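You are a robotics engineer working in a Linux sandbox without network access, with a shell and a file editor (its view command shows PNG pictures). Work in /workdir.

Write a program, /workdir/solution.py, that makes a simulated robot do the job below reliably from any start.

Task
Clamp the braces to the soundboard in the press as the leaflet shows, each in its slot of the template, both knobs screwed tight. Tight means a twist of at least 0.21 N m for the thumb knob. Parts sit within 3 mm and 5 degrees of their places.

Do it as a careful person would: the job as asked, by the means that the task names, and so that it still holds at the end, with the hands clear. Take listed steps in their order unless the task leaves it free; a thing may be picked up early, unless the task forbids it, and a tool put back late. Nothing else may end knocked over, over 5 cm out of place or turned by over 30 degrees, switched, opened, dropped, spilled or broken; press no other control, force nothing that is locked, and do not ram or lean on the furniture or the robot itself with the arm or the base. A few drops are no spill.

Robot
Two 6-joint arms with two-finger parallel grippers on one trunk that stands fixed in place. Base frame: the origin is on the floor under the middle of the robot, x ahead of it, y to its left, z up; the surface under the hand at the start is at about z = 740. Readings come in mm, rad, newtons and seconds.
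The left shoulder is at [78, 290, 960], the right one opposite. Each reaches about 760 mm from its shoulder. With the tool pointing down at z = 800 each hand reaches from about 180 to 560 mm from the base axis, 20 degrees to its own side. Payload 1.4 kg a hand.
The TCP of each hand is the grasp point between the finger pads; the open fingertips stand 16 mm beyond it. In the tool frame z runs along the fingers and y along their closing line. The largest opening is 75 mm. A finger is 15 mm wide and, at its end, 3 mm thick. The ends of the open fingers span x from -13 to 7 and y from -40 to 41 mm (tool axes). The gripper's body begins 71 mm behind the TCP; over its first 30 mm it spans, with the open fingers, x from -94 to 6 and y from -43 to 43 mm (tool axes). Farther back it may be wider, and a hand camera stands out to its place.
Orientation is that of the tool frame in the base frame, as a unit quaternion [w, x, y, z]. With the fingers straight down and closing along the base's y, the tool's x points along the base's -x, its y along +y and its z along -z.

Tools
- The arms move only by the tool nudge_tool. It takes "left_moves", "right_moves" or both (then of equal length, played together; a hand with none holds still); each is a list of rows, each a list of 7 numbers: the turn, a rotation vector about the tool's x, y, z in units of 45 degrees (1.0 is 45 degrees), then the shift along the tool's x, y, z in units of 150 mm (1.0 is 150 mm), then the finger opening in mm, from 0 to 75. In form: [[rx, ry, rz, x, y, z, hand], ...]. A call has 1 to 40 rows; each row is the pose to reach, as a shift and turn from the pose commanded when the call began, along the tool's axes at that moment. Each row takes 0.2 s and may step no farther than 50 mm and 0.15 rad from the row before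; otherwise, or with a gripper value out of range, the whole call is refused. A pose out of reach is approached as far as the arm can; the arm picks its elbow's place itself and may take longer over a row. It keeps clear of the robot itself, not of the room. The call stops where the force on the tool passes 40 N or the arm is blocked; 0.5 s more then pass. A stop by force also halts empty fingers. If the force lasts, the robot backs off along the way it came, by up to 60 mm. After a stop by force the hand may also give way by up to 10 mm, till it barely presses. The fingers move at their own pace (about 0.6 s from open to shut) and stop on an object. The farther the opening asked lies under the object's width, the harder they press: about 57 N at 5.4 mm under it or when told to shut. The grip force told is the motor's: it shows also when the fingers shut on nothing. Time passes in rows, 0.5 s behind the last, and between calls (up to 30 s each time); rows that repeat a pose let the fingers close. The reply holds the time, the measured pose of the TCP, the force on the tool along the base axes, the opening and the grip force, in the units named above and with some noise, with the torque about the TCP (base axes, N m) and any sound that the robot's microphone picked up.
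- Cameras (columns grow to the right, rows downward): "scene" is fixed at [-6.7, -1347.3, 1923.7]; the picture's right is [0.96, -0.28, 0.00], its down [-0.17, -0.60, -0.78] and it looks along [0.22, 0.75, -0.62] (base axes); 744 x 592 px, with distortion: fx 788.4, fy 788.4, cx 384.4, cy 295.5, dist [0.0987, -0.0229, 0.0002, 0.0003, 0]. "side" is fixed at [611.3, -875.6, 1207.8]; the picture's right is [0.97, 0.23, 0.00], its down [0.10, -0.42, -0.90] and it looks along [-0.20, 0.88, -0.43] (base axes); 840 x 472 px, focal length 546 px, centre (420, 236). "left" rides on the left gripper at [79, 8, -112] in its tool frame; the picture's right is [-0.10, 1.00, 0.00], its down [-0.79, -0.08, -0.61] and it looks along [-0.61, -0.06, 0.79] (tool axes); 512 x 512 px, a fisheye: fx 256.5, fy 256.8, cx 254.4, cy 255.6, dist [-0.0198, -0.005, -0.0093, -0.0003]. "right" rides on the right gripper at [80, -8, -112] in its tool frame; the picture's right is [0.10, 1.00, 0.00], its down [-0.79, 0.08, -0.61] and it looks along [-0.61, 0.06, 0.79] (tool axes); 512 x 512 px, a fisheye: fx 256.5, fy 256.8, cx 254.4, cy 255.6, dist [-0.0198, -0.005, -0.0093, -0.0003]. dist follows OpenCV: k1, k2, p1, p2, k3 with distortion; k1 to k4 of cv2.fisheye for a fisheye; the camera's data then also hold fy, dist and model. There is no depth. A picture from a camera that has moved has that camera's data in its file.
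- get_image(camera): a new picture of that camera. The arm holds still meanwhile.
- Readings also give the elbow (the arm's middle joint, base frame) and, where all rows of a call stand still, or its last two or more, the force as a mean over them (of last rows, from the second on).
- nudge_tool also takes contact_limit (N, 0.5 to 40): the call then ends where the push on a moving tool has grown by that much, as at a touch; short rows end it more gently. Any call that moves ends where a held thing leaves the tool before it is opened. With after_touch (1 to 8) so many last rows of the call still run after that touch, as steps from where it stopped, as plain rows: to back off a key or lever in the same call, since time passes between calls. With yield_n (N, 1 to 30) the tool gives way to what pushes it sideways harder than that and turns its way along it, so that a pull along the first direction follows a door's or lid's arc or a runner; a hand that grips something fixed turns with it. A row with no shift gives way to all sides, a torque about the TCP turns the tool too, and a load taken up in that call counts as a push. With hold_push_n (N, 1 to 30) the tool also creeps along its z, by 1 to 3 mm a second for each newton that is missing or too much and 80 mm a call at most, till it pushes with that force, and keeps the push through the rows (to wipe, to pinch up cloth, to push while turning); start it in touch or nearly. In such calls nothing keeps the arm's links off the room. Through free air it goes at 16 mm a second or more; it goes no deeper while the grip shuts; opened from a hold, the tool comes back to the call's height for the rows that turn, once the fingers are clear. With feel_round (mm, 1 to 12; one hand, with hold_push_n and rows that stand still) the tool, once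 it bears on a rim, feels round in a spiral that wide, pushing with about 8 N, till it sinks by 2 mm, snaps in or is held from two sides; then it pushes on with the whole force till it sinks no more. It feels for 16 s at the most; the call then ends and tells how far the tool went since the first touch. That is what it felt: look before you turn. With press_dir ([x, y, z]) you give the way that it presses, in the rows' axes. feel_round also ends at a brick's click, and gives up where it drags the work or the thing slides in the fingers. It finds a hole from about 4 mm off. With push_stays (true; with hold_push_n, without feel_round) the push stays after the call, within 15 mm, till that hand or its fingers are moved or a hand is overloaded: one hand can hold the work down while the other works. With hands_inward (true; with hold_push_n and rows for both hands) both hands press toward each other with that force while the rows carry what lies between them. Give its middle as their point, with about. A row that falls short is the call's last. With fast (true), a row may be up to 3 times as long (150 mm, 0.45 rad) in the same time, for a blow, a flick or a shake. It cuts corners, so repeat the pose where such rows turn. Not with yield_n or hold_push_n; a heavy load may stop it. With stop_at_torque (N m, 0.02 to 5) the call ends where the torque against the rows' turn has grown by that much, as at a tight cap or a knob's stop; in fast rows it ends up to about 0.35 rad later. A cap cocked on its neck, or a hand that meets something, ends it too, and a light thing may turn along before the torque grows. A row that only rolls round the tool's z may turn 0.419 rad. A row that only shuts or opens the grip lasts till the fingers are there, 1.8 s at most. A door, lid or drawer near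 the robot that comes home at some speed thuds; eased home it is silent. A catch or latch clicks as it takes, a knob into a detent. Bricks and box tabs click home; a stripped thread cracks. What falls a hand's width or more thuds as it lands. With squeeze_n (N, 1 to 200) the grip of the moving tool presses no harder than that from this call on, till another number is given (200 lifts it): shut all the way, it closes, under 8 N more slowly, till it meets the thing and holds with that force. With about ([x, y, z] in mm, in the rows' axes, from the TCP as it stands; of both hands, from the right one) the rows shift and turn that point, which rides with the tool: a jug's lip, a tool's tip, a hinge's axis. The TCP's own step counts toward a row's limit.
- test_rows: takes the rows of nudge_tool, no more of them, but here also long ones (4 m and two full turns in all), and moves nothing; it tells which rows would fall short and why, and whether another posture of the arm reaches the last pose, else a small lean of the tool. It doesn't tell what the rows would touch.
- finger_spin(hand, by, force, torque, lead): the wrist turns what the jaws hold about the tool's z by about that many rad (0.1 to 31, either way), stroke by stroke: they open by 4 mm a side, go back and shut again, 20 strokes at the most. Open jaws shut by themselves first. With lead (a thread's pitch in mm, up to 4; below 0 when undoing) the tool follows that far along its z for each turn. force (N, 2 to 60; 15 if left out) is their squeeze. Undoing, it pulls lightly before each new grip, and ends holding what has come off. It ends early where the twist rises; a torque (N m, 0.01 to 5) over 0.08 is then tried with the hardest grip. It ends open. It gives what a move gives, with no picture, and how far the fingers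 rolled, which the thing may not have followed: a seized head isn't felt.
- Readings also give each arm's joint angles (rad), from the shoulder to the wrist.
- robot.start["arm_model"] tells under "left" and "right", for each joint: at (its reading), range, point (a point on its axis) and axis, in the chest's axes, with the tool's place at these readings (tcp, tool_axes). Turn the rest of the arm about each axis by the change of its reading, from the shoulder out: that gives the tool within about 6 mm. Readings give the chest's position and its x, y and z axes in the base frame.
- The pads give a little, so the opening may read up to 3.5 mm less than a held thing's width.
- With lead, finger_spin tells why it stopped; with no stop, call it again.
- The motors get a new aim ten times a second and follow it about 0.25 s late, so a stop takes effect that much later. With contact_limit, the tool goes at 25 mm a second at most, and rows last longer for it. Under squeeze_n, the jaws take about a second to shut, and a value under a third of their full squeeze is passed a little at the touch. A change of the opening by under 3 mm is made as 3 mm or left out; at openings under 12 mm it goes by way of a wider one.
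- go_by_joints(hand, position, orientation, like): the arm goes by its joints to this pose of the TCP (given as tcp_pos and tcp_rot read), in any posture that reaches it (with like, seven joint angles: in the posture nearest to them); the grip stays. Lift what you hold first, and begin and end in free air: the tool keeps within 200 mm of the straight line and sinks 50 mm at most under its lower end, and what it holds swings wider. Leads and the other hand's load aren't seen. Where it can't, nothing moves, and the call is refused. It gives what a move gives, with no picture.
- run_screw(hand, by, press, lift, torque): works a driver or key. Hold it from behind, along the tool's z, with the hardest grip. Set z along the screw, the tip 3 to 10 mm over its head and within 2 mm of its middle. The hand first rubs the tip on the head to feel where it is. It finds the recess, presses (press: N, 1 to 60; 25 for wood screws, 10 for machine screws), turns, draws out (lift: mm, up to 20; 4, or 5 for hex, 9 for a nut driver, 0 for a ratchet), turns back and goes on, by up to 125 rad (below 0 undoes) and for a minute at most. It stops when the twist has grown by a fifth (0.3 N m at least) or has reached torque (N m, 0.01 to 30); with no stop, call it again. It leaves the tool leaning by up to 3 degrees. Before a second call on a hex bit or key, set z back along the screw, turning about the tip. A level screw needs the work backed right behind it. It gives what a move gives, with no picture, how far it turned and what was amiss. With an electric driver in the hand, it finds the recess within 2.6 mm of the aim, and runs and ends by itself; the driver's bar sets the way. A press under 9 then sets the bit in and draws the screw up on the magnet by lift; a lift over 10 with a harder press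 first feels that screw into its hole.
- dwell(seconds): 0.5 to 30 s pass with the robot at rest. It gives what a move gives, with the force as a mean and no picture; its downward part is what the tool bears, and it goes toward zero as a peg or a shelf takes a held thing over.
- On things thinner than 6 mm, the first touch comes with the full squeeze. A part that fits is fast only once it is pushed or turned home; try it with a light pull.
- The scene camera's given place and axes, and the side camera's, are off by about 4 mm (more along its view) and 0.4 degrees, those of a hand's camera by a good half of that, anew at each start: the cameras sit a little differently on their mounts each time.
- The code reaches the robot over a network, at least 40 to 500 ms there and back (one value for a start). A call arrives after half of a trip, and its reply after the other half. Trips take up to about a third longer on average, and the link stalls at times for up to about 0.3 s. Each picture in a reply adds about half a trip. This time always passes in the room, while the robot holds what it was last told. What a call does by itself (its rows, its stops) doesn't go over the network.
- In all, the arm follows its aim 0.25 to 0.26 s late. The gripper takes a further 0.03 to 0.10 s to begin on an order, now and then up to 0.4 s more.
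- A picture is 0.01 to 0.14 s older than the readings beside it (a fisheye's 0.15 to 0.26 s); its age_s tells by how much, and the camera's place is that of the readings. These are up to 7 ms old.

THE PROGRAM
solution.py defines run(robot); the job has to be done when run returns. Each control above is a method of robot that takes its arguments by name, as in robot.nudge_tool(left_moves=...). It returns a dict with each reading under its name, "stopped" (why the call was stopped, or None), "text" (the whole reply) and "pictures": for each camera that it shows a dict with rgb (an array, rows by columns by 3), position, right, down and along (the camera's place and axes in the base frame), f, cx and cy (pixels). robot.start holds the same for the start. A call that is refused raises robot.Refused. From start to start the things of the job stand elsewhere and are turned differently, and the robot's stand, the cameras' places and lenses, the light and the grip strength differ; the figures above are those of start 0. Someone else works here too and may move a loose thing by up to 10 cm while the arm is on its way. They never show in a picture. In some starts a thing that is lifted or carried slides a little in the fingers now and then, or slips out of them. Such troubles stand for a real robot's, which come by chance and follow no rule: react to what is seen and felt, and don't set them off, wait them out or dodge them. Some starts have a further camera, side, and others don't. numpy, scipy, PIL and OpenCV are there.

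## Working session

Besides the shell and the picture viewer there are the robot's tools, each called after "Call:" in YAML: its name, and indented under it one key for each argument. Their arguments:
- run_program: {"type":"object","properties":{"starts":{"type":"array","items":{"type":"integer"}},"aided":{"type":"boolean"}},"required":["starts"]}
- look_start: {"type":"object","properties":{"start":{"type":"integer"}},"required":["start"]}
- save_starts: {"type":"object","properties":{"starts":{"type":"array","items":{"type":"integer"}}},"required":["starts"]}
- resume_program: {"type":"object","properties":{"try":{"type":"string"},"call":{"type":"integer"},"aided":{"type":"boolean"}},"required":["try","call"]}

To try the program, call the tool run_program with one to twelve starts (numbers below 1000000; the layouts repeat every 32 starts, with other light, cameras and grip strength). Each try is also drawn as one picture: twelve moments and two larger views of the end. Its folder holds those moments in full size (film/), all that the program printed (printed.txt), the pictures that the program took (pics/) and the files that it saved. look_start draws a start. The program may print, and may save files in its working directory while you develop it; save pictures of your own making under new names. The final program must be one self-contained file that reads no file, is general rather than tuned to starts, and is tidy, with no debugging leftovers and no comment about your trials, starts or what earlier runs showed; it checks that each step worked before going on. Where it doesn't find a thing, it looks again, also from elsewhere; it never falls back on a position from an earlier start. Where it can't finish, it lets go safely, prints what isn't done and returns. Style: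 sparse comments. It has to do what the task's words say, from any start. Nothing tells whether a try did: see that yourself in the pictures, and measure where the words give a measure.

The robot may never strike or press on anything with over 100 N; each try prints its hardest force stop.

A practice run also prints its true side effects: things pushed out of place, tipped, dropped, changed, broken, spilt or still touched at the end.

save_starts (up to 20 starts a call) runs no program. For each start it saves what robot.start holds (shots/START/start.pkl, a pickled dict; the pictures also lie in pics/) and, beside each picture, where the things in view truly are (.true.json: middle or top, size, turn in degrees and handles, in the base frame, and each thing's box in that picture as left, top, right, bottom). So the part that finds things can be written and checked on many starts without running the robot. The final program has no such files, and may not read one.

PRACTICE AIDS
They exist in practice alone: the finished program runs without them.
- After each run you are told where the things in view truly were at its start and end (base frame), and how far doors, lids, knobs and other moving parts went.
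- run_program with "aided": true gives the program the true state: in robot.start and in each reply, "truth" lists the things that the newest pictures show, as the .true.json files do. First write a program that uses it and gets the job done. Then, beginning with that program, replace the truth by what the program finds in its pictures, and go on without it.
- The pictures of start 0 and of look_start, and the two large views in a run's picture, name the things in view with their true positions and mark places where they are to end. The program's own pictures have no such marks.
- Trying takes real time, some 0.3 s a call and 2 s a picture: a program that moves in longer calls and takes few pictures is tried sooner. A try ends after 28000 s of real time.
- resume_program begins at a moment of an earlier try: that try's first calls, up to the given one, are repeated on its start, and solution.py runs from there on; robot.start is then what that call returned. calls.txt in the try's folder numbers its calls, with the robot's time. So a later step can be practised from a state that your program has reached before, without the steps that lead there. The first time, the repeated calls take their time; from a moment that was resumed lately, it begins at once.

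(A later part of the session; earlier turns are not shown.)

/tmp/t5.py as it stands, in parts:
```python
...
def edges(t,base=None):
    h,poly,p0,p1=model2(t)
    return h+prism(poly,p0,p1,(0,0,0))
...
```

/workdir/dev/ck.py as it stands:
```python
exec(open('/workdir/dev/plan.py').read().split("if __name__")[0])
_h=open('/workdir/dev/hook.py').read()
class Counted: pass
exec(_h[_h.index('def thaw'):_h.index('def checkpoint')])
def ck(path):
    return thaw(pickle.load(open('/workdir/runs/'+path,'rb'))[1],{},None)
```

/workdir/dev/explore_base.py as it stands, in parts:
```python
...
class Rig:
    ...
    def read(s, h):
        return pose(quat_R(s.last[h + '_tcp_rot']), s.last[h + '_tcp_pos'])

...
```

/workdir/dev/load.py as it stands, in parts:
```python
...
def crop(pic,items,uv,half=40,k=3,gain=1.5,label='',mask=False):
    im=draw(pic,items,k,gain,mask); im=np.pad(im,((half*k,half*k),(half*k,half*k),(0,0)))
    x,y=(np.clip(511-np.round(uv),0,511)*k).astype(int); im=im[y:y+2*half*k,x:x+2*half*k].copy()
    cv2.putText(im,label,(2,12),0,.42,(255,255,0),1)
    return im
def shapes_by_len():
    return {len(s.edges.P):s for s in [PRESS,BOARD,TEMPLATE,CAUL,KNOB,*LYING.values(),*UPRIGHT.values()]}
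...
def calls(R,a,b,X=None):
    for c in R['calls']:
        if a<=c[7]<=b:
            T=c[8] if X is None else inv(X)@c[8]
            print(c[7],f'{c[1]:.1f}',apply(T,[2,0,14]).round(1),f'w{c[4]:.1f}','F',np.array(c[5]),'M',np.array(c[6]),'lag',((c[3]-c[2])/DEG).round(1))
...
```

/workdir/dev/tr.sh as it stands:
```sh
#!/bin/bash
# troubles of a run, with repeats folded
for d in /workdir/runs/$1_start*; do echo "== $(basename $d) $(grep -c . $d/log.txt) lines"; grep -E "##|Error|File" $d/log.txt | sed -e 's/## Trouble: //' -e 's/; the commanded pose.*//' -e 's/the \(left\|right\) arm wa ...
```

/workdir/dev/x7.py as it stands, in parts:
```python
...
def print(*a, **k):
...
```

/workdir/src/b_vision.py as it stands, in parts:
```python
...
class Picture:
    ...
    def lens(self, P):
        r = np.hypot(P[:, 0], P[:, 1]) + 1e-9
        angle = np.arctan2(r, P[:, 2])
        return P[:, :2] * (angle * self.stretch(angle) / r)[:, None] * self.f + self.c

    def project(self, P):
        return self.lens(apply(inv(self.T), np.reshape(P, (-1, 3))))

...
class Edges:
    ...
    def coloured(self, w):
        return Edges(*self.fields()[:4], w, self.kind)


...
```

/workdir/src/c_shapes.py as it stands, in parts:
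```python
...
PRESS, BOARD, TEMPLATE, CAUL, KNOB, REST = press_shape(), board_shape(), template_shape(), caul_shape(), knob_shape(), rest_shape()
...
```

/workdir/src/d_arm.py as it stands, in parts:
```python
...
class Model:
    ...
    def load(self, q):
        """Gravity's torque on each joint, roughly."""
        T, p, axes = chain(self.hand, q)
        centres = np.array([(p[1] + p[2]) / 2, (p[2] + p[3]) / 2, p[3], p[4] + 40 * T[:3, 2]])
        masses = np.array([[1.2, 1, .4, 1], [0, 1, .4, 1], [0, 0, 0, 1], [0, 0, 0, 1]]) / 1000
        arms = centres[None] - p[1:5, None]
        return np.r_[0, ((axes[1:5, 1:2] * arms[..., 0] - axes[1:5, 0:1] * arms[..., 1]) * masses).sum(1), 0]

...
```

Call:
run_program:
  starts: [353,356,357,360,363,365,368,369,370,372,376,378]

```text
start 353: the program ran to its end; ended at 1786 s after 896 calls; force stops 0; side effects: none; picture: runs/059_start353/film.png
truly, at the start (base frame, mm): spruce soundboard middle [483.0, 267.0, 765.0], turned -180.0 degrees; orange template middle [511.0, -256.0, 767.0], turned 179.0 degrees; cross brace middle [693.0, -232.0, 748.0], turned 14.0 degrees; cross brace middle [666.0, -322.0, 748.0], turned 162.0 degrees; tail block middle [331.0, -348.0, 748.0], turned -105.0 degrees; fan brace middle [365.0, -494.0, 748.0], turned 140.0 degrees; fan brace middle [742.0, -472.0, 748.0], turned -179.0 degrees; fan brace middle [462.0, -472.0, 748.0], turned -175.0 degrees; clear caul middle [383.0, 2.0, 757.0], turned -92.0 degrees; thumb knob middle [559.0, 395.0, 748.0], turned -44.0 degrees; thumb knob middle [382.0, 440.0, 748.0], turned -111.0 degrees; soundboard rest middle [468.0, 267.0, 752.0], turned -90.0 degrees; brace holder middle [504.0, -402.0, 743.0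], turned -90.0 degrees; template rest middle [496.0, -255.0, 752.0], turned -91.0 degrees
truly, at the end (base frame, mm): spruce soundboard middle [583.0, -10.0, 765.0], turned -91.0 degrees; orange template middle [583.0, -10.0, 770.0], turned -91.0 degrees; cross brace middle [583.0, 0.0, 774.0], turned 0.0 degrees; cross brace middle [584.0, 78.0, 774.0], turned 179.0 degrees; tail block middle [581.0, -110.0, 774.0], turned 179.0 degrees; fan brace middle [582.0, -55.0, 774.0], turned 90.0 degrees; fan brace middle [548.0, -54.0, 774.0], turned 82.0 degrees; fan brace middle [616.0, -55.0, 774.0], turned -84.0 degrees; clear caul middle [583.0, -10.0, 799.0], turned -90.0 degrees; thumb knob middle [581.0, -142.0, 801.0], turned 77.0 degrees; thumb knob middle [584.0, 120.0, 801.0], turned -170.0 degrees; brace holder middle [504.0, -402.0, 743.0], turned -90.0 degrees; soundboard rest middle [468.0, 267.0, 752.0], turned -90.0 degrees; template rest middle [496.0, -255.0, 752.0], turned -91.0 degrees
left: [] real 1858

start 356: the program ran to its end; ended at 1720 s after 950 calls; force stops 0; side effects: none; picture: runs/059_start356/film.png
truly, at the start (base frame, mm): spruce soundboard middle [567.0, 320.0, 765.0], turned -176.0 degrees; orange template middle [510.0, -219.0, 767.0], turned 180.0 degrees; cross brace middle [472.0, -457.0, 748.0], turned -96.0 degrees; cross brace middle [398.0, -472.0, 748.0], turned 100.0 degrees; tail block middle [751.0, -240.0, 748.0], turned 97.0 degrees; fan brace middle [544.0, -301.0, 748.0], turned -5.0 degrees; fan brace middle [550.0, -456.0, 748.0], turned -107.0 degrees; fan brace middle [683.0, -476.0, 748.0], turned 21.0 degrees; clear caul middle [390.0, 33.0, 757.0], turned -86.0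 degrees; thumb knob middle [402.0, 511.0, 748.0], turned 130.0 degrees; thumb knob middle [529.0, 460.0, 748.0], turned -121.0 degrees; soundboard rest middle [552.0, 319.0, 752.0], turned -86.0 degrees; brace holder middle [504.0, -352.0, 743.0], turned -90.0 degrees; template rest middle [495.0, -218.0, 752.0], turned -90.0 degrees
truly, at the end (base frame, mm): spruce soundboard middle [566.0, 43.0, 765.0], turned -84.0 degrees; orange template middle [566.0, 43.0, 770.0], turned -84.0 degrees; cross brace middle [564.0, 53.0, 774.0], turned 6.0 degrees; cross brace middle [556.0, 131.0, 774.0], turned -174.0 degrees; tail block middle [577.0, -56.0, 774.0], turned 6.0 degrees; fan brace middle [571.0, -1.0, 774.0], turned -83.0 degrees; fan brace middle [605.0, 2.0, 774.0], turned -77.0 degrees; fan brace middle [537.0, -5.0, 774.0], turned 89.0 degrees; clear caul middle [566.0, 44.0, 799.0], turned -84.0 degrees; thumb knob middle [553.0, 173.0, 801.0], turned 80.0 degrees; thumb knob middle [579.0, -87.0, 801.0], turned 165.0 degrees; brace holder middle [504.0, -352.0, 743.0], turned -90.0 degrees; soundboard rest middle [552.0, 319.0, 752.0], turned -86.0 degrees; template rest middle [495.0, -218.0, 752.0], turned -90.0 degrees
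left: [] real 1699

start 357: the program ran to its end; ended at 1776 s after 828 calls; force stops 0; side effects: none; picture: runs/059_start357/film.png
truly, at the start (base frame, mm): spruce soundboard middle [540.0, 373.0, 765.0], turned 179.0 degrees; orange template middle [464.0, -202.0, 767.0], turned -180.0 degrees; cross brace middle [420.0, -296.0, 748.0], turned 6.0 degrees; cross brace middle [557.0, -489.0, 748.0], turned -129.0 degrees; tail block middle [712.0, -337.0, 748.0], turned 11.0 degrees; fan brace middle [650.0, -159.0, 748.0], turned -88.0 degrees; fan brace middle [549.0, -413.0, 743.0], turned 14.0 degrees; fan brace middle [392.0, -448.0, 748.0], turned 170.0 degrees; clear caul middle [358.0, 38.0, 757.0], turned -94.0 degrees; thumb knob middle [317.0, 381.0, 748.0], turned -120.0 degrees; thumb knob middle [345.0, 264.0, 748.0], turned 141.0 degrees; template rest middle [449.0, -201.0, 752.0], turned -90.0 degrees; brace holder middle [454.0, -352.0, 743.0], turned -90.0 degrees; press base middle [535.0, 40.0, 774.0], turned -90.0 degrees; soundboard rest middle [525.0, 373.0, 752.0], turned -91.0 degrees
truly, at the end (base frame, mm): spruce soundboard middle [534.0, 40.0, 765.0], turned -90.0 degrees; orange template middle [534.0, 40.0, 770.0], turned -90.0 degrees; cross brace middle [535.0, 50.0, 774.0], turned 0.0 degrees; cross brace middle [534.0, 128.0, 774.0], turned 180.0 degrees; tail block middle [534.0, -60.0, 774.0], turned 0.0 degrees; fan brace middle [534.0, -4.0, 774.0], turned -91.0 degrees; fan brace middle [500.0, -4.0, 774.0], turned -98.0 degrees; fan brace middle [568.0, -5.0, 774.0], turned -84.0 degrees; clear caul middle [534.0, 40.0, 799.0], turned -90.0 degrees; thumb knob middle [535.0,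 171.0, 801.0], turned 173.0 degrees; thumb knob middle [534.0, -91.0, 801.0], turned 90.0 degrees; brace holder middle [454.0, -352.0, 743.0], turned -90.0 degrees; soundboard rest middle [525.0, 373.0, 752.0], turned -91.0 degrees; template rest middle [449.0, -201.0, 752.0], turned -90.0 degrees
left: [] real 1751

start 360: the program ran to its end; ended at 1216 s after 640 calls; force stops 0; side effects: none; picture: runs/059_start360/film.png
truly, at the start (base frame, mm): spruce soundboard middle [503.0, 285.0, 765.0], turned -179.0 degrees; orange template middle [503.0, -283.0, 767.0], turned 179.0 degrees; cross brace middle [335.0, -238.0, 748.0], turned 92.0 degrees; cross brace middle [438.0, -491.0, 748.0], turned -173.0 degrees; tail block middle [654.0, -333.0, 748.0], turned 14.0 degrees; fan brace middle [719.0, -224.0, 748.0], turned -127.0 degrees; fan brace middle [387.0, -458.0, 748.0], turned -177.0 degrees; fan brace middle [738.0, -417.0, 748.0], turned -175.0 degrees; clear caul middle [387.0, -3.0, 757.0], turned -91.0 degrees; thumb knob middle [725.0, 181.0, 748.0], turned -42.0 degrees; thumb knob middle [420.0, 440.0, 748.0], turned 54.0 degrees; brace holder middle [504.0, -402.0, 743.0], turned -90.0 degrees; template rest middle [488.0, -282.0, 752.0], turned -91.0 degrees; soundboard rest middle [488.0, 285.0, 752.0], turned -89.0 degrees; press base middle [585.0, -10.0, 774.0], turned -90.0 degrees
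truly, at the end (base frame, mm): spruce soundboard middle [585.0, -11.0, 765.0], turned -90.0 degrees; orange template middle [585.0, -10.0, 770.0], turned -90.0 degrees; cross brace middle [585.0, 78.0, 774.0], turned 180.0 degrees; cross brace middle [585.0, 1.0, 774.0], turned -180.0 degrees; tail block middle [584.0, -109.0, 774.0], turned 0.0 degrees; fan brace middle [551.0, -54.0, 774.0], turned -97.0 degrees; fan brace middle [618.0, -54.0, 774.0], turned -83.0 degrees; fan brace middle [585.0, -55.0, 774.0], turned -90.0 degrees; clear caul middle [585.0, -10.0, 799.0], turned -90.0 degrees; thumb knob middle [575.0, -129.0, 804.0], turned -76.0 degrees; thumb knob middle [585.0, 121.0, 808.0], turned 16.0 degrees; brace holder middle [504.0, -402.0, 743.0], turned -90.0 degrees; soundboard rest middle [488.0, 285.0, 752.0], turned -88.0 degrees; template rest middle [488.0, -282.0, 752.0], turned -91.0 degrees
left: ['putting on the right knob'] real 1051

start 363: the program ran to its end; ended at 2130 s after 1099 calls; force stops 0; side effects: none; picture: runs/059_start363/film.png
truly, at the start (base frame, mm): spruce soundboard middle [581.0, 317.0, 765.0], turned 179.0 degrees; orange template middle [558.0, -205.0, 767.0], turned 178.0 degrees; cross brace middle [402.0, -205.0, 748.0], turned -82.0 degrees; cross brace middle [574.0, -437.0, 748.0], turned 99.0 degrees; tail block middle [533.0, -274.0, 748.0], turned -18.0 degrees; fan brace middle [758.0, -458.0, 748.0], turned 149.0 degrees; fan brace middle [438.0, -439.0, 748.0], turned 13.0 degrees; fan brace middle [753.0, -274.0, 748.0], turned -50.0 degrees; clear caul middle [443.0, 46.0, 757.0], turned -92.0 degrees; thumb knob middle [389.0, 315.0, 748.0], turned -47.0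 degrees; thumb knob middle [416.0, 467.0, 748.0], turned -170.0 degrees; soundboard rest middle [566.0, 318.0, 752.0], turned -91.0 degrees; brace holder middle [563.0, -350.0, 743.0], turned -89.0 degrees; press base middle [635.0, 40.0, 774.0], turned -90.0 degrees
truly, at the end (base frame, mm): spruce soundboard middle [600.0, 44.0, 765.0], turned -80.0 degrees; orange template middle [600.0, 46.0, 770.0], turned -80.0 degrees; cross brace middle [584.0, 132.0, 774.0], turned 10.0 degrees; cross brace middle [597.0, 55.0, 774.0], turned -170.0 degrees; tail block middle [617.0, -52.0, 774.0], turned 10.0 degrees; fan brace middle [607.0, 2.0, 774.0], turned 100.0 degrees; fan brace middle [640.0, 7.0, 774.0], turned 107.0 degrees; fan brace middle [574.0, -5.0, 774.0], turned 93.0 degrees; clear caul middle [599.0, 45.0, 799.0], turned -80.0 degrees; thumb knob middle [577.0, 174.0, 801.0], turned -89.0 degrees; thumb knob middle [622.0, -84.0, 801.0], turned 104.0 degrees; brace holder middle [563.0, -350.0, 743.0], turned -89.0 degrees; soundboard rest middle [566.0, 318.0, 752.0], turned -91.0 degrees; template rest middle [542.0, -204.0, 752.0], turned -92.0 degrees
left: [] real 2086

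start 365: the program ran to its end; ended at 1662 s after 910 calls; force stops 0; side effects: none; picture: runs/059_start365/film.png
truly, at the start (base frame, mm): spruce soundboard middle [505.0, 266.0, 765.0], turned -178.0 degrees; orange template middle [510.0, -269.0, 767.0], turned 180.0 degrees; cross brace middle [652.0, -300.0, 748.0], turned 81.0 degrees; cross brace middle [481.0, -533.0, 748.0], turned -37.0 degrees; tail block middle [355.0, -488.0, 748.0], turned -89.0 degrees; fan brace middle [715.0, -429.0, 748.0], turned -100.0 degrees; fan brace middle [517.0, -423.0, 752.0], turned 0.0 degrees; fan brace middle [712.0, -261.0, 748.0], turned -42.0 degrees; clear caul middle [389.0, -31.0, 757.0], turned -90.0 degrees; thumb knob middle [651.0, 396.0, 748.0], turned 118.0 degrees; thumb knob middle [534.0, 376.0, 748.0], turned 45.0 degrees; brace holder middle [504.0, -402.0, 743.0], turned -90.0 degrees; soundboard rest middle [490.0, 265.0, 752.0], turned -88.0 degrees; press base middle [585.0, -10.0, 774.0], turned -90.0 degrees; template rest middle [495.0, -268.0, 752.0], turned -90.0 degrees
truly, at the end (base frame, mm): spruce soundboard middle [571.0, -14.0, 765.0], turned -95.0 degrees; orange template middle [571.0, -13.0, 770.0], turned -95.0 degrees; cross brace middle [572.0, -4.0, 774.0], turned 175.0 degrees; cross brace middle [579.0, 74.0, 774.0], turned -5.0 degrees; tail block middle [561.0, -112.0, 774.0], turned -6.0 degrees; fan brace middle [566.0, -57.0, 774.0], turned -96.0 degrees; fan brace middle [600.0, -60.0, 774.0], turned 92.0 degrees; fan brace middle [532.0, -54.0, 774.0], turned 77.0 degrees; clear caul middle [570.0, -14.0, 799.0], turned -95.0 degrees; thumb knob middle [559.0, -144.0, 801.0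], turned -108.0 degrees; thumb knob middle [582.0, 117.0, 801.0], turned -7.0 degrees; brace holder middle [504.0, -402.0, 743.0], turned -90.0 degrees; template rest middle [495.0, -268.0, 752.0], turned -90.0 degrees; soundboard rest middle [490.0, 265.0, 752.0], turned -88.0 degrees
left: [] real 1652

start 368: the program ran to its end; ended at 1732 s after 848 calls; force stops 0; side effects: none; picture: runs/059_start368/film.png
truly, at the start (base frame, mm): spruce soundboard middle [522.0, 282.0, 765.0], turned 174.0 degrees; orange template middle [440.0, -278.0, 767.0], turned 177.0 degrees; cross brace middle [459.0, -562.0, 748.0], turned 20.0 degrees; cross brace middle [515.0, -216.0, 748.0], turned 179.0 degrees; tail block middle [646.0, -497.0, 748.0], turned 115.0 degrees; fan brace middle [456.0, -495.0, 748.0], turned -173.0 degrees; fan brace middle [749.0, -224.0, 748.0], turned 61.0 degrees; fan brace middle [368.0, -482.0, 748.0], turned 51.0 degrees; clear caul middle [337.0, -6.0, 757.0], turned -91.0 degrees; thumb knob middle [542.0, 431.0, 748.0], turned 0.0 degrees; thumb knob middle [384.0, 475.0, 748.0], turned 61.0 degrees; template rest middle [425.0, -277.0, 752.0], turned -93.0 degrees; brace holder middle [454.0, -402.0, 743.0], turned -90.0 degrees; soundboard rest middle [507.0, 283.0, 752.0], turned -96.0 degrees; press base middle [535.0, -10.0, 774.0], turned -90.0 degrees
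truly, at the end (base frame, mm): spruce soundboard middle [534.0, -11.0, 765.0], turned -90.0 degrees; orange template middle [535.0, -10.0, 770.0], turned -90.0 degrees; cross brace middle [534.0, 1.0, 774.0], turned 0.0 degrees; cross brace middle [535.0, 78.0, 774.0], turned 0.0 degrees; tail block middle [535.0, -109.0, 774.0], turned 180.0 degrees; fan brace middle [535.0, -54.0, 774.0], turned -90.0 degrees; fan brace middle [501.0, -55.0, 774.0], turned 83.0 degrees; fan brace middle [568.0, -54.0, 774.0], turned 97.0 degrees; clear caul middle [535.0, -11.0, 799.0], turned -90.0 degrees; thumb knob middle [535.0, -141.0, 801.0], turned -88.0 degrees; thumb knob middle [535.0, 121.0, 801.0], turned -15.0 degrees; brace holder middle [454.0, -402.0, 743.0], turned -90.0 degrees; template rest middle [425.0, -277.0, 752.0], turned -93.0 degrees; soundboard rest middle [508.0, 283.0, 752.0], turned -96.0 degrees
left: [] real 1670

start 369: the program ran to its end; ended at 2081 s after 1094 calls; force stops 0; side effects: none; picture: runs/059_start369/film.png
truly, at the start (base frame, mm): spruce soundboard middle [485.0, 300.0, 765.0], turned 173.0 degrees; orange template middle [517.0, -271.0, 767.0], turned 176.0 degrees; cross brace middle [410.0, -379.0, 752.0], turned -3.0 degrees; cross brace middle [533.0, -202.0, 748.0], turned -10.0 degrees; tail block middle [342.0, -301.0, 748.0], turned -84.0 degrees; fan brace middle [734.0, -400.0, 748.0], turned 70.0 degrees; fan brace middle [653.0, -524.0, 748.0], turned 11.0 degrees; fan brace middle [426.0, -538.0, 748.0], turned -53.0 degrees; clear caul middle [401.0, -16.0, 757.0], turned -93.0 degrees; thumb knob middle [676.0, 473.0, 748.0], turned -9.0 degrees; thumb knob middle [513.0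, 489.0, 748.0], turned 3.0 degrees; soundboard rest middle [470.0, 302.0, 752.0], turned -97.0 degrees; brace holder middle [502.0, -405.0, 743.0], turned -93.0 degrees; press base middle [585.0, -10.0, 774.0], turned -90.0 degrees; template rest middle [502.0, -270.0, 752.0], turned -94.0 degrees
truly, at the end (base frame, mm): spruce soundboard middle [576.0, -12.0, 765.0], turned -93.0 degrees; orange template middle [576.0, -11.0, 770.0], turned -93.0 degrees; cross brace middle [581.0, 77.0, 774.0], turned -3.0 degrees; cross brace middle [576.0, -1.0, 774.0], turned -3.0 degrees; tail block middle [569.0, -111.0, 774.0], turned -3.0 degrees; fan brace middle [574.0, -55.0, 774.0], turned 87.0 degrees; fan brace middle [539.0, -53.0, 774.0], turned -100.0 degrees; fan brace middle [607.0, -57.0, 774.0], turned -86.0 degrees; clear caul middle [575.0, -11.0, 799.0], turned -93.0 degrees; thumb knob middle [569.0, -142.0, 801.0], turned 145.0 degrees; thumb knob middle [583.0, 119.0, 801.0], turned -65.0 degrees; brace holder middle [502.0, -405.0, 743.0], turned -93.0 degrees; soundboard rest middle [470.0, 302.0, 752.0], turned -97.0 degrees; template rest middle [502.0, -270.0, 752.0], turned -94.0 degrees
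left: [] real 2056

start 370: the program ran to its end; ended at 2082 s after 1058 calls; force stops 0; side effects: none; picture: runs/059_start370/film.png
truly, at the start (base frame, mm): spruce soundboard middle [611.0, 343.0, 765.0], turned 177.0 degrees; orange template middle [542.0, -211.0, 767.0], turned 178.0 degrees; cross brace middle [557.0, -440.0, 748.0], turned 28.0 degrees; cross brace middle [401.0, -431.0, 748.0], turned 0.0 degrees; tail block middle [614.0, -293.0, 748.0], turned -8.0 degrees; fan brace middle [498.0, -279.0, 748.0], turned -13.0 degrees; fan brace middle [517.0, -373.0, 752.0], turned 0.0 degrees; fan brace middle [361.0, -234.0, 748.0], turned 97.0 degrees; clear caul middle [402.0, 48.0, 757.0], turned -82.0 degrees; thumb knob middle [503.0, 510.0, 748.0], turned -157.0 degrees; thumb knob middle [379.0, 432.0, 748.0], turned -65.0 degrees; press base middle [585.0, 40.0, 774.0], turned -90.0 degrees; brace holder middle [504.0, -352.0, 743.0], turned -90.0 degrees; soundboard rest middle [596.0, 343.0, 752.0], turned -93.0 degrees
truly, at the end (base frame, mm): spruce soundboard middle [567.0, 46.0, 765.0], turned -83.0 degrees; orange template middle [566.0, 46.0, 770.0], turned -83.0 degrees; cross brace middle [565.0, 56.0, 774.0], turned -173.0 degrees; cross brace middle [555.0, 133.0, 774.0], turned -173.0 degrees; tail block middle [578.0, -53.0, 774.0], turned 7.0 degrees; fan brace middle [605.0, 6.0, 774.0], turned -76.0 degrees; fan brace middle [538.0, -2.0, 774.0], turned 91.0 degrees; fan brace middle [571.0, 2.0, 774.0], turned 97.0 degrees; clear caul middle [566.0, 46.0, 799.0], turned -83.0 degrees; thumb knob middle [583.0, -84.0, 801.0], turned 116.0 degrees; thumb knob middle [550.0, 175.0, 801.0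], turned -121.0 degrees; brace holder middle [504.0, -352.0, 743.0], turned -90.0 degrees; soundboard rest middle [597.0, 344.0, 752.0], turned -94.0 degrees; template rest middle [527.0, -210.0, 752.0], turned -92.0 degrees
left: [] real 2044

start 372: the program ran to its end; ended at 1792 s after 940 calls; force stops 0; side effects: none; picture: runs/059_start372/film.png
truly, at the start (base frame, mm): spruce soundboard middle [435.0, 298.0, 765.0], turned -169.0 degrees; orange template middle [514.0, -258.0, 767.0], turned 180.0 degrees; cross brace middle [286.0, -502.0, 748.0], turned -54.0 degrees; cross brace middle [282.0, -259.0, 748.0], turned 150.0 degrees; tail block middle [591.0, -454.0, 748.0], turned -71.0 degrees; fan brace middle [479.0, -555.0, 748.0], turned -165.0 degrees; fan brace middle [500.0, -462.0, 743.0], turned -14.0 degrees; fan brace middle [663.0, -307.0, 748.0], turned 32.0 degrees; clear caul middle [292.0, -16.0, 757.0], turned 79.0 degrees; thumb knob middle [576.0, 228.0, 748.0], turned 136.0 degrees; thumb knob middle [273.0, 298.0, 748.0], turned -49.0 degrees; brace holder middle [404.0, -402.0, 743.0], turned -90.0 degrees; template rest middle [499.0, -257.0, 752.0], turned -90.0 degrees; press base middle [485.0, -10.0, 774.0], turned -90.0 degrees; soundboard rest middle [420.0, 295.0, 752.0], turned -79.0 degrees
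truly, at the end (base frame, mm): spruce soundboard middle [485.0, -10.0, 765.0], turned -90.0 degrees; orange template middle [485.0, -10.0, 770.0], turned -90.0 degrees; cross brace middle [484.0, 78.0, 774.0], turned -180.0 degrees; cross brace middle [485.0, 1.0, 774.0], turned -180.0 degrees; tail block middle [484.0, -109.0, 774.0], turned 0.0 degrees; fan brace middle [518.0, -54.0, 774.0], turned -83.0 degrees; fan brace middle [451.0, -54.0, 774.0], turned 83.0 degrees; fan brace middle [485.0, -54.0, 774.0], turned 90.0 degrees; clear caul middle [485.0, -10.0, 799.0], turned 90.0 degrees; thumb knob middle [485.0, -141.0, 801.0], turned 92.0 degrees; thumb knob middle [485.0, 121.0, 801.0], turned 103.0 degrees; brace holder middle [404.0, -402.0, 743.0], turned -90.0 degrees; soundboard rest middle [420.0, 295.0, 752.0], turned -79.0 degrees; template rest middle [499.0, -257.0, 752.0], turned -90.0 degrees
left: [] real 1741

start 376: the program ran to its end; ended at 2049 s after 933 calls; force stops 0; side effects: none; picture: runs/059_start376/film.png
truly, at the start (base frame, mm): spruce soundboard middle [462.0, 227.0, 765.0], turned 173.0 degrees; orange template middle [450.0, -332.0, 767.0], turned -172.0 degrees; cross brace middle [391.0, -580.0, 748.0], turned -98.0 degrees; cross brace middle [323.0, -564.0, 748.0], turned -77.0 degrees; tail block middle [527.0, -567.0, 748.0], turned 69.0 degrees; fan brace middle [532.0, -254.0, 748.0], turned 4.0 degrees; fan brace middle [425.0, -506.0, 748.0], turned -13.0 degrees; fan brace middle [602.0, -517.0, 743.0], turned 160.0 degrees; clear caul middle [363.0, -71.0, 757.0], turned -93.0 degrees; thumb knob middle [353.0, 389.0, 748.0], turned 43.0 degrees; thumb knob middle [605.0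, 424.0, 748.0], turned 150.0 degrees; brace holder middle [454.0, -452.0, 743.0], turned -90.0 degrees; press base middle [535.0, -60.0, 774.0], turned -90.0 degrees; soundboard rest middle [447.0, 229.0, 752.0], turned -97.0 degrees; template rest middle [435.0, -334.0, 752.0], turned -82.0 degrees
truly, at the end (base frame, mm): spruce soundboard middle [534.0, -61.0, 765.0], turned -90.0 degrees; orange template middle [534.0, -61.0, 770.0], turned -90.0 degrees; cross brace middle [534.0, -51.0, 774.0], turned 0.0 degrees; cross brace middle [534.0, 28.0, 774.0], turned 0.0 degrees; tail block middle [533.0, -161.0, 774.0], turned 180.0 degrees; fan brace middle [534.0, -106.0, 774.0], turned 90.0 degrees; fan brace middle [568.0, -105.0, 774.0], turned 97.0 degrees; fan brace middle [500.0, -105.0, 774.0], turned -97.0 degrees; clear caul middle [534.0, -60.0, 799.0], turned -90.0 degrees; thumb knob middle [534.0, 71.0, 801.0], turned -32.0 degrees; thumb knob middle [535.0, -191.0, 801.0], turned -56.0 degrees; brace holder middle [454.0, -452.0, 743.0], turned -90.0 degrees; template rest middle [435.0, -334.0, 752.0], turned -82.0 degrees; soundboard rest middle [447.0, 229.0, 752.0], turned -96.0 degrees
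left: [] real 1853

start 378: the program ran to its end; ended at 1768 s after 896 calls; force stops 0; side effects: none; picture: runs/059_start378/film.png
truly, at the start (base frame, mm): spruce soundboard middle [362.0, 170.0, 765.0], turned 175.0 degrees; orange template middle [410.0, -368.0, 767.0], turned -180.0 degrees; cross brace middle [290.0, -454.0, 748.0], turned 179.0 degrees; cross brace middle [420.0, -610.0, 748.0], turned 163.0 degrees; tail block middle [254.0, -603.0, 748.0], turned 48.0 degrees; fan brace middle [345.0, -603.0, 748.0], turned 82.0 degrees; fan brace middle [639.0, -536.0, 748.0], turned -29.0 degrees; fan brace middle [667.0, -442.0, 748.0], turned -149.0 degrees; clear caul middle [283.0, -126.0, 757.0], turned -89.0 degrees; thumb knob middle [414.0, 264.0, 748.0], turned -117.0 degrees; thumb knob middle [401.0, 324.0, 748.0], turned -150.0 degrees; template rest middle [395.0, -368.0, 752.0], turned -90.0 degrees; soundboard rest middle [347.0, 171.0, 752.0], turned -95.0 degrees; brace holder middle [404.0, -502.0, 743.0], turned -90.0 degrees; press base middle [485.0, -110.0, 774.0], turned -90.0 degrees
truly, at the end (base frame, mm): spruce soundboard middle [485.0, -110.0, 765.0], turned -90.0 degrees; orange template middle [484.0, -111.0, 770.0], turned -90.0 degrees; cross brace middle [484.0, -100.0, 774.0], turned 180.0 degrees; cross brace middle [484.0, -22.0, 774.0], turned 180.0 degrees; tail block middle [483.0, -210.0, 774.0], turned 180.0 degrees; fan brace middle [518.0, -155.0, 774.0], turned 97.0 degrees; fan brace middle [484.0, -156.0, 774.0], turned 90.0 degrees; fan brace middle [450.0, -156.0, 774.0], turned -97.0 degrees; clear caul middle [484.0, -111.0, 799.0], turned -90.0 degrees; thumb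 knob middle [484.0, -241.0, 801.0], turned 164.0 degrees; thumb knob middle [485.0, 21.0, 801.0], turned 153.0 degrees; brace holder middle [404.0, -502.0, 743.0], turned -90.0 degrees; template rest middle [395.0, -367.0, 752.0], turned -91.0 degrees; soundboard rest middle [347.0, 172.0, 752.0], turned -95.0 degrees
left: [] real 1732
```

```bash
cd /workdir; dev/tr.sh 059; awk '/done the caul/,0' runs/059_start360/log.txt | cut -c1-200
```

```text
== 059_start353 201 lines
  [779s c421 p110] stopped in row 13 (left hand): the held thing left the tool
  [1786s c896 p147] ## left: [] real 1858
== 059_start356 212 lines
  [1720s c950 p159] ## left: [] real 1699
== 059_start357 189 lines
  [1776s c828 p148] ## left: [] real 1751
== 059_start360 188 lines
  [1074s c544 p142] the knob is not at its place
  [1094s c554 p145] the knob is not where it was (+8)
  [1216s c640 p169] ## left: ['putting on the right knob'] real 1051
== 059_start363 243 lines
  [865s c466 p111] the fan brace is not at its place
  [1978s c1018 p183] the fingers missed the knob
  [2130s c1099 p188] ## left: [] real 2086
== 059_start365 204 lines
  [312s c184 p54] the cross brace is not where it was
  [1662s c910 p155] ## left: [] real 1652
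== 059_start368 192 lines
  [1732s c848 p150] ## left: [] real 1670
== 059_start369 242 lines
  [126s c70 p18] stopped in row 8 (left hand): the held thing left the tool
  [2081s c1094 p177] ## left: [] real 2056
== 059_start370 243 lines
  [122s c68 p18] stopped in row 5 (left hand): the held thing left the tool
  [2082s c1058 p179] ## left: [] real 2044
== 059_start372 205 lines
  [352s c197 p58] the cross brace does not go in
  [1792s c940 p162] ## left: [] real 1741
== 059_start376 210 lines
  [2048s c933 p164] ## left: [] real 1853
== 059_start378 214 lines
  [106s c55 p16] stopped in row 6 (left hand): the held thing left the tool
  [392s c217 p66] the cross brace is not where it was
  [1768s c896 p167] ## left: [] real 1732
[871s c452 p121] done the caul real 758
[875s c455 p122] scan [316. -51.] []
[883s c458 p123] scan [374. 435.] ['knob17@399,447 0.84']
[902s c469 p125] took @396,445 lean 0 knob left tilt 30 [ 0.    0.   10.23] span 30 width 29.4 calls 11
[914s c475 p126]    mend 4 [ 0.28 -0.22 -0.4   0.01  0.    0.  ]
[916s c477 p127]    mend 1 [ 0.35 -0.23 -0.01  0.02  0.    0.  ]
[916s c478 p128]    keys [ 0.21 -0.36 12.5   0.21 -0.6  12.36] shares [0.77, 0.1, 0.19, 0.15, 0.85]
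[919s c479 p128]    rub True [-1.3  1.   4.6]: [-1.3  1.   4.6]
[923s c480 p128]    rub True [-1.3  1.   4.6]: [ 0.4  1.4 -0.2]
[923s c481 p129]    keys [ 0.27  1.39 -0.05  0.27  1.7   0.22] shares [0.91, 0.95, 0.11, 0.15, 0.8]
[932s c487 p130] proud knob 0.1 [0.91, 1.0] []
[932s c487 p130] done putting on the left knob real 807
[943s c491 p131] scan [313. -52.] []
[953s c494 p132] scan [551. 210.] ['knob17@716,188 0.65']
[970s c503 p134] took @705,186 lean 0 knob left tilt 50 [ 0.    0.   11.12] span 30 width 28.0 calls 9
[989s c511 p135]    mend 5 [-0.19  0.05 -0.23  0.    0.    0.18]
[993s c514 p136]    mend 1 [-0.18  0.24  0.01  0.    0.    0.04]
[997s c517 p137]    mend 1 [-0.24 -0.05 -0.26  0.    0.    0.05]
[999s c519 p138]    keys [-0.66  0.27 13.25 -0.66  0.47 13.5 ] shares [0.58, 0.29, 0.31, 0.06, 0.92]
[1021s c524 p138]    rub True [-0.6  0.1  7.9]: [ 2.4 -0.5  6.3] [-5.9  1.3  6.4] [ 5.9 -1.5  5.1] [ 4.1 -0.3  1.2]
[1057s c531 p138]    rub False [ 4.1 -0.3  1.2]: [ 4.2 -2.6  1.1] [5.  0.8 0.9] [ 3.7 -1.   1. ] [ 4.6 -1.1  0.9] [ 3.8 -2.2  0.8] [4.8 0.6 0.8] [ 4.3 -0.9  1. ]
[1057s c532 p139]    keys [ 4.89 -1.61  1.93  4.91 -1.65  0.87] shares [0.6, 0.3, 0.27, 0.07, 0.71, 0.71, 0.7, 0.72]
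[1074s c544 p142] ## Trouble: the knob is not at its place
[1079s c548 p143] press [567.81  -8.82] 90.2 [0.88] []
[1079s c548 p143] again knob [   0.      0.      2.62  569.08 -139.64  799.5 ] []
[1091s c552 p144] scan [312. -50.] []
[1094s c554 p145] ## Trouble: the knob is not where it was
[1102s c560 p146] press [570.74  -9.43] 89.9 [0.93] []
[1102s c560 p146] again knob [   0.      0.      2.62  569.08 -139.64  799.5 ] []
[1106s c563 p147] scan [314. -50.] []
[1109s c565 p148] ## Trouble: the knob is not where it was
[1116s c570 p149] press [570.15  -9.08] 89.9 [0.94] []
[1116s c570 p149] again knob [   0.      0.      2.62  569.08 -139.64  799.5 ] []
[1120s c573 p150] scan [315. -53.] []
[1123s c575 p151] ## Trouble: the knob is not where it was
[1130s c580 p152] press [570.93  -9.37] 89.9 [0.95] []
[1130s c580 p152] again knob [   0.      0.      2.62  569.08 -139.64  799.5 ] []
[1134s c583 p153] scan [316. -51.] []
[1137s c585 p154] ## Trouble: the knob is not where it was
[1144s c590 p155] press [570.87  -8.81] 90.0 [0.94] []
[1144s c590 p155] again knob [   0.      0.      2.62  569.08 -139.64  799.5 ] []
[1148s c593 p156] scan [315. -49.] []
[1151s c595 p157] ## Trouble: the knob is not where it was
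[1157s c600 p158] press [570.23  -9.44] 90.0 [0.92] []
[1157s c600 p158] again knob [   0.      0.      2.62  569.08 -139.64  799.5 ] []
[1161s c603 p159] scan [314. -52.] []
[1165s c605 p160] ## Trouble: the knob is not where it was
[1171s c610 p161] press [570.73  -9.59] 89.9 [0.94] []
[1171s c610 p161] again knob [   0.      0.      2.62  569.08 -139.64  799.5 ] []
[1177s c614 p162] scan [317. -50.] []
[1180s c616 p163] ## Trouble: the knob is not where it was
[1188s c622 p164] press [570.87  -9.33] 90.0 [0.92] []
[1188s c622 p164] again knob [   0.      0.      2.62  569.08 -139.64  799.5 ] []
[1192s c625 p165] scan [314. -51.] []
[1195s c627 p166] ## Trouble: the knob is not where it was
[1202s c632 p167] press [570.58  -9.24] 89.9 [0.94] []
[1202s c632 p167] again knob [   0.      0.      2.62  569.08 -139.64  799.5 ] []
[1206s c635 p168] scan [314. -50.] []
[1209s c637 p169] ## Trouble: the knob is not where it was
[1216s c640 p169] ## left: ['putting on the right knob'] real 1051
```

```bash
cd /workdir; cat > dev/t360.py <<'E'
exec(open('/workdir/dev/st.py').read())
R,get=load('059_start360')
ids=(132,133,134,135,138,139,140,141,142,143,145,128)
S=shapes_by_len(); ims=[]
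for i in ids:
    pic=get(i); F=[f for f in pic.meta['fits'] if f['E']==len(KNOB.edges.P)]
    print(i,[(f['E'],f['good'],round(f['share'],2)) for f in pic.meta['fits']][:8])
    P=pic.lens(F[0]['C'][None,:3,3])[0] if F and i<143 else pic.project([572,-135,800])[0]
    ims.append(crop(pic,[(KNOB.edges.coloured((0,0,0)),F[0]['C'])] if F else [],P,55,3,1.5,str(i)))
cv2.imwrite('v1.png',np.vstack([np.hstack(ims[i:i+4]) for i in (0,4,8)])[...,::-1])
calls(R,494,544)
E
python dev/t360.py
```

```text
132 [(215, 60, 0.67), (215, 16, 0.18), (206, 21, 0.6), (240, 22, 0.59)]
133 [(215, 57, 0.64), (215, 57, 0.64), (215, 24, 0.27), (215, 55, 0.62), (215, 52, 0.58), (215, 52, 0.58), (215, 51, 0.57), (215, 7, 0.08)]
134 [(215, 43, 0.55), (215, 28, 0.35), (215, 22, 0.28), (215, 10, 0.12)]
135 [(215, 44, 0.56), (215, 22, 0.28), (215, 24, 0.3), (215, 0, 0.0), (113, 98, 0.88)]
138 [(215, 45, 0.58), (215, 23, 0.29), (215, 25, 0.31), (215, 5, 0.06), (108, 99, 0.92)]
139 [(215, 47, 0.6), (215, 24, 0.3), (215, 22, 0.27), (215, 6, 0.07), (115, 82, 0.71), (115, 82, 0.71), (115, 81, 0.7), (115, 83, 0.72)]
140 [(189, 166, 0.96), (215, 8, 0.09)]
141 [(169, 137, 0.93), (215, 12, 0.13)]
142 [(180, 163, 0.97), (215, 11, 0.12)]
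143 [(396, 350, 0.88)]
145 [(215, 12, 0.13), (215, 12, 0.13), (215, 14, 0.16), (215, 15, 0.17), (215, 5, 0.06), (215, 5, 0.06), (215, 4, 0.04), (215, 5, 0.06)]
128 [(215, 60, 0.77), (215, 8, 0.1), (215, 15, 0.19), (215, 12, 0.15), (286, 230, 0.85)]
495 956.0 [714.4 190.8 827.1] w74.9 F [ 1.4 -0.3 -0.3] M [-0.01  0.01 -0.01] lag [ 2.3 -3.   2.2  4.4  5.5  5.1]
497 960.0 [712.5 184.5 764.8] w46.9 F [-1.3  0.3 -0.8] M [ 0.01 -0.01  0.  ] lag [-0.3 -5.3 -5.1  9.8  0.  -0.4]
498 961.6 [714.2 184.7 766.5] w46.9 F [-2.6  0.7  0.3] M [ 0.   -0.03 -0.03] lag [ 0.2  0.2 -0.9  0.5  0.2 -0.2]
499 963.2 [714.5 183.7 766.6] w46.9 F [ 0.4  0.2 -0.2] M [0.   0.   0.01] lag [ 0.1 -0.2 -0.1 -0.1  0.4  0.4]
500 965.5 [713.9 183.6 749.1] w46.9 F [-0.2 -0.3 -0.1] M [0.   0.   0.01] lag [-0.2 -2.4  0.3  1.3 -0.9 -0.2]
501 966.7 [714.  184.  749.2] w28.3 F [-0.2 -0.2 -0.4] M [-0.01 -0.01  0.  ] lag [ 0.1 -0.2 -0.3 -0.1 -0.1 -0.2]
502 970.1 [713.9 183.8 804.4] w28.0 F [-0.8  0.2 -1. ] M [ 0.03 -0.03  0.01] lag [ 0.1  5.8  0.8 -6.9  0.1  0. ]
504 974.4 [ 564.6 -142.   826.9] w28.0 F [-2.8  2.1 -0.7] M [-0.01  0.04 -0.02] lag [-31.5  -0.4   6.2  -6.   -1.6  -1.2]
505 975.8 [ 564.9 -141.8  827.2] w28.0 F [-2.3  1.4 -0.5] M [ 0.01 -0.01 -0.01] lag [-0.3 -0.1 -0.6 -0.1 -0.  -0.1]
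507 979.1 [ 569.9 -138.6  823.5] w28.0 F [-0.6 -0.4 -0.8] M [0.05 0.   0.  ] lag [-0.4 -0.7 -0.4  0.5 -1.9  1.1]
508 981.5 [ 570.  -138.3  823.2] w28.0 F [-3.7  4.  -1.9] M [-0.01 -0.05 -0.03] lag [-0.1 -0.4 -0.3 -0.3 -0.1  0.9]
509 984.0 [ 570.  -138.8  823.6] w28.0 F [-2.3  1.9 -0.4] M [-0.04 -0.04 -0.02] lag [-0.1 -0.2 -0.4 -0.1 -0.1  0.5]
510 986.4 [ 570.1 -138.7  823.9] w28.0 F [-3.5  3.  -1.1] M [ 0.01 -0.07  0.01] lag [-0.1 -0.2 -0.3 -0.1 -0.6 -0.7]
511 988.8 [ 570.5 -138.4  824. ] w28.0 F [-3.5  2.7  0. ] M [-0.03 -0.03  0.02] lag [-0.1 -0.2 -0.4 -0.1 -0.2  0.5]
512 990.2 [ 570.8 -138.5  824.3] w28.0 F [-1.8  1.7 -0.7] M [0. 0. 0.] lag [ 0.1 -0.3 -0.3 -0.1  0.  -0. ]
514 993.1 [ 569.  -140.6  824.5] w28.0 F [ 0.5 -0.4 -1. ] M [-0.02 -0.02 -0.04] lag [ 0.1 -0.3 -0.2 -0.1  0.9 -0.7]
515 994.4 [ 569.1 -140.6  824.6] w28.0 F [0.  0.4 0.1] M [ 0.01 -0.02  0.02] lag [ 0.1 -0.2 -0.3 -0.2  0.1  0.2]
517 997.3 [ 569.4 -140.   824.6] w28.0 F [-3.1  2.7 -1.4] M [-0.03 -0.06  0.  ] lag [ 0.1 -0.2 -0.4 -0.1 -0.1  0.2]
518 998.6 [ 569.4 -140.1  824.8] w28.0 F [-2.7  2.2 -0.8] M [-0.01 -0.01  0.02] lag [ 0.  -0.2 -0.5 -0.   0.   0. ]
520 1002.5 [ 569.6 -139.9  819.3] w28.0 F [ 2.6 -2.7  0.7] M [0.04 0.03 0.01] lag [ 0.1 -0.9 -0.1 -0.   0.1  0. ]
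521 1007.6 [ 567.3 -137.5  817.7] w28.0 F [-2.3  2.3 -0.2] M [-0.03 -0.03  0.02] lag [ 0.5  2.1 -5.7  4.6  1.3 -1.3]
522 1011.4 [ 573.7 -143.1  817.8] w28.0 F [ 2.4 -1.1  2. ] M [-0.01  0.05  0.01] lag [-0.1 -3.6  6.7 -3.4 -0.2 -0.1]
523 1016.9 [ 564.7 -134.8  816.5] w28.0 F [-1.7  2.2 -0.7] M [-0.04 -0.06 -0.01] lag [ 0.1  4.3 -9.2  5.  -0.1  0.1]
524 1020.9 [ 566.3 -137.2  812.6] w28.0 F [-6.1  5.7  1.4] M [-0.01  0.02  0.  ] lag [-0.1 -5.1 10.9 -9.4 -0.  -0.1]
525 1026.7 [ 567.2 -134.9  812.5] w28.0 F [-0.3 -0.1  1.6] M [0.07 0.11 0.  ] lag [ 0.4  2.6 -5.1  0.5  0.6  0.3]
526 1031.6 [ 564.7 -137.5  812.3] w28.0 F [0.4 0.2 2.3] M [ 0.08  0.07 -0.02] lag [-0.6  0.6 -0.4 -2.1 -0.7 -0.4]
527 1036.4 [ 566.9 -136.7  812.4] w28.0 F [ 0.9 -0.6  3.5] M [0.12 0.13 0.  ] lag [ 0.5 -1.1  3.7 -5.4  0.5  0.4]
528 1042.2 [ 565.9 -135.9  812.3] w28.0 F [-0.1 -0.8  2.6] M [0.02 0.01 0.01] lag [ 0.1  2.9 -5.4  1.6  0.1 -0. ]
529 1047.1 [ 567.4 -135.6  812.3] w28.0 F [-1.5  1.6  2. ] M [ 0.06  0.1  -0.05] lag [ 0.3 -2.2  5.8 -6.3  0.6  0.3]
530 1052.9 [ 564.8 -137.2  812.2] w28.0 F [-1.   0.4  2.7] M [-0.01  0.05  0.  ] lag [-0.5  3.2 -6.2  2.2 -0.5 -0.7]
531 1057.0 [ 566.2 -136.4  812.4] w28.0 F [-0.7  0.7  2.1] M [ 0.03  0.06 -0.01] lag [ 0.4 -1.5  4.  -4.7  0.1  0.3]
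533 1058.7 [ 566.2 -136.2  812.9] w28.0 F [ 1.3 -1.4  0.7] M [-0.02 -0.01  0.01] lag [ 0.   0.   1.2 -3.5 -0.1  0.1]
534 1059.9 [ 566.1 -135.7  812.9] w40.2 F [-3.4  3.3  0.5] M [-0.05 -0.02  0.01] lag [ 0.1 -0.1 -0.6 -0.1  0.1  0. ]
535 1063.4 [ 566.7 -136.4  852.1] w40.2 F [ 2.5 -2.8  0.3] M [-0.02  0.01  0.01] lag [ 0.1  1.8  4.6 -6.8 -0.   0. ]
536 1065.2 [ 539.6 -125.6  903.9] w74.9 F [0.6 0.  0.1] M [-0.01  0.02  0.  ] lag [ -1.5   6.8  -0.2 -10.1  -3.8  -3.6]
537 1066.5 [ 539.6 -125.5  903.8] w74.9 F [ 0.5 -1.   0.6] M [ 0.01  0.05 -0.01] lag [-0.   0.5 -0.2 -0.2  0.1  0.1]
539 1068.9 [ 527.4 -142.1  894.6] w74.9 F [ 1.3 -0.5  1.2] M [ 0.04  0.03 -0.01] lag [ -6.   -4.5   7.2  -4.4 -15.8  -4. ]
540 1070.2 [ 528.  -141.4  894.9] w74.9 F [ 2.5 -2.7  0.2] M [ 0.03  0.03 -0.02] lag [-0.2  0.2 -0.8  0.2  0.3  0.2]
542 1072.9 [ 557.2 -109.2  907.5] w74.9 F [-4.   1.8 -0.9] M [-0.02 -0.01  0.04] lag [11.9  3.1 -4.8  3.3 32.   8.4]
543 1074.2 [ 556.5 -110.   907.2] w74.9 F [-4.   3.7 -1.2] M [-0.01 -0.01  0.03] lag [ 0.3  1.  -1.   1.  -0.4 -0.1]
```

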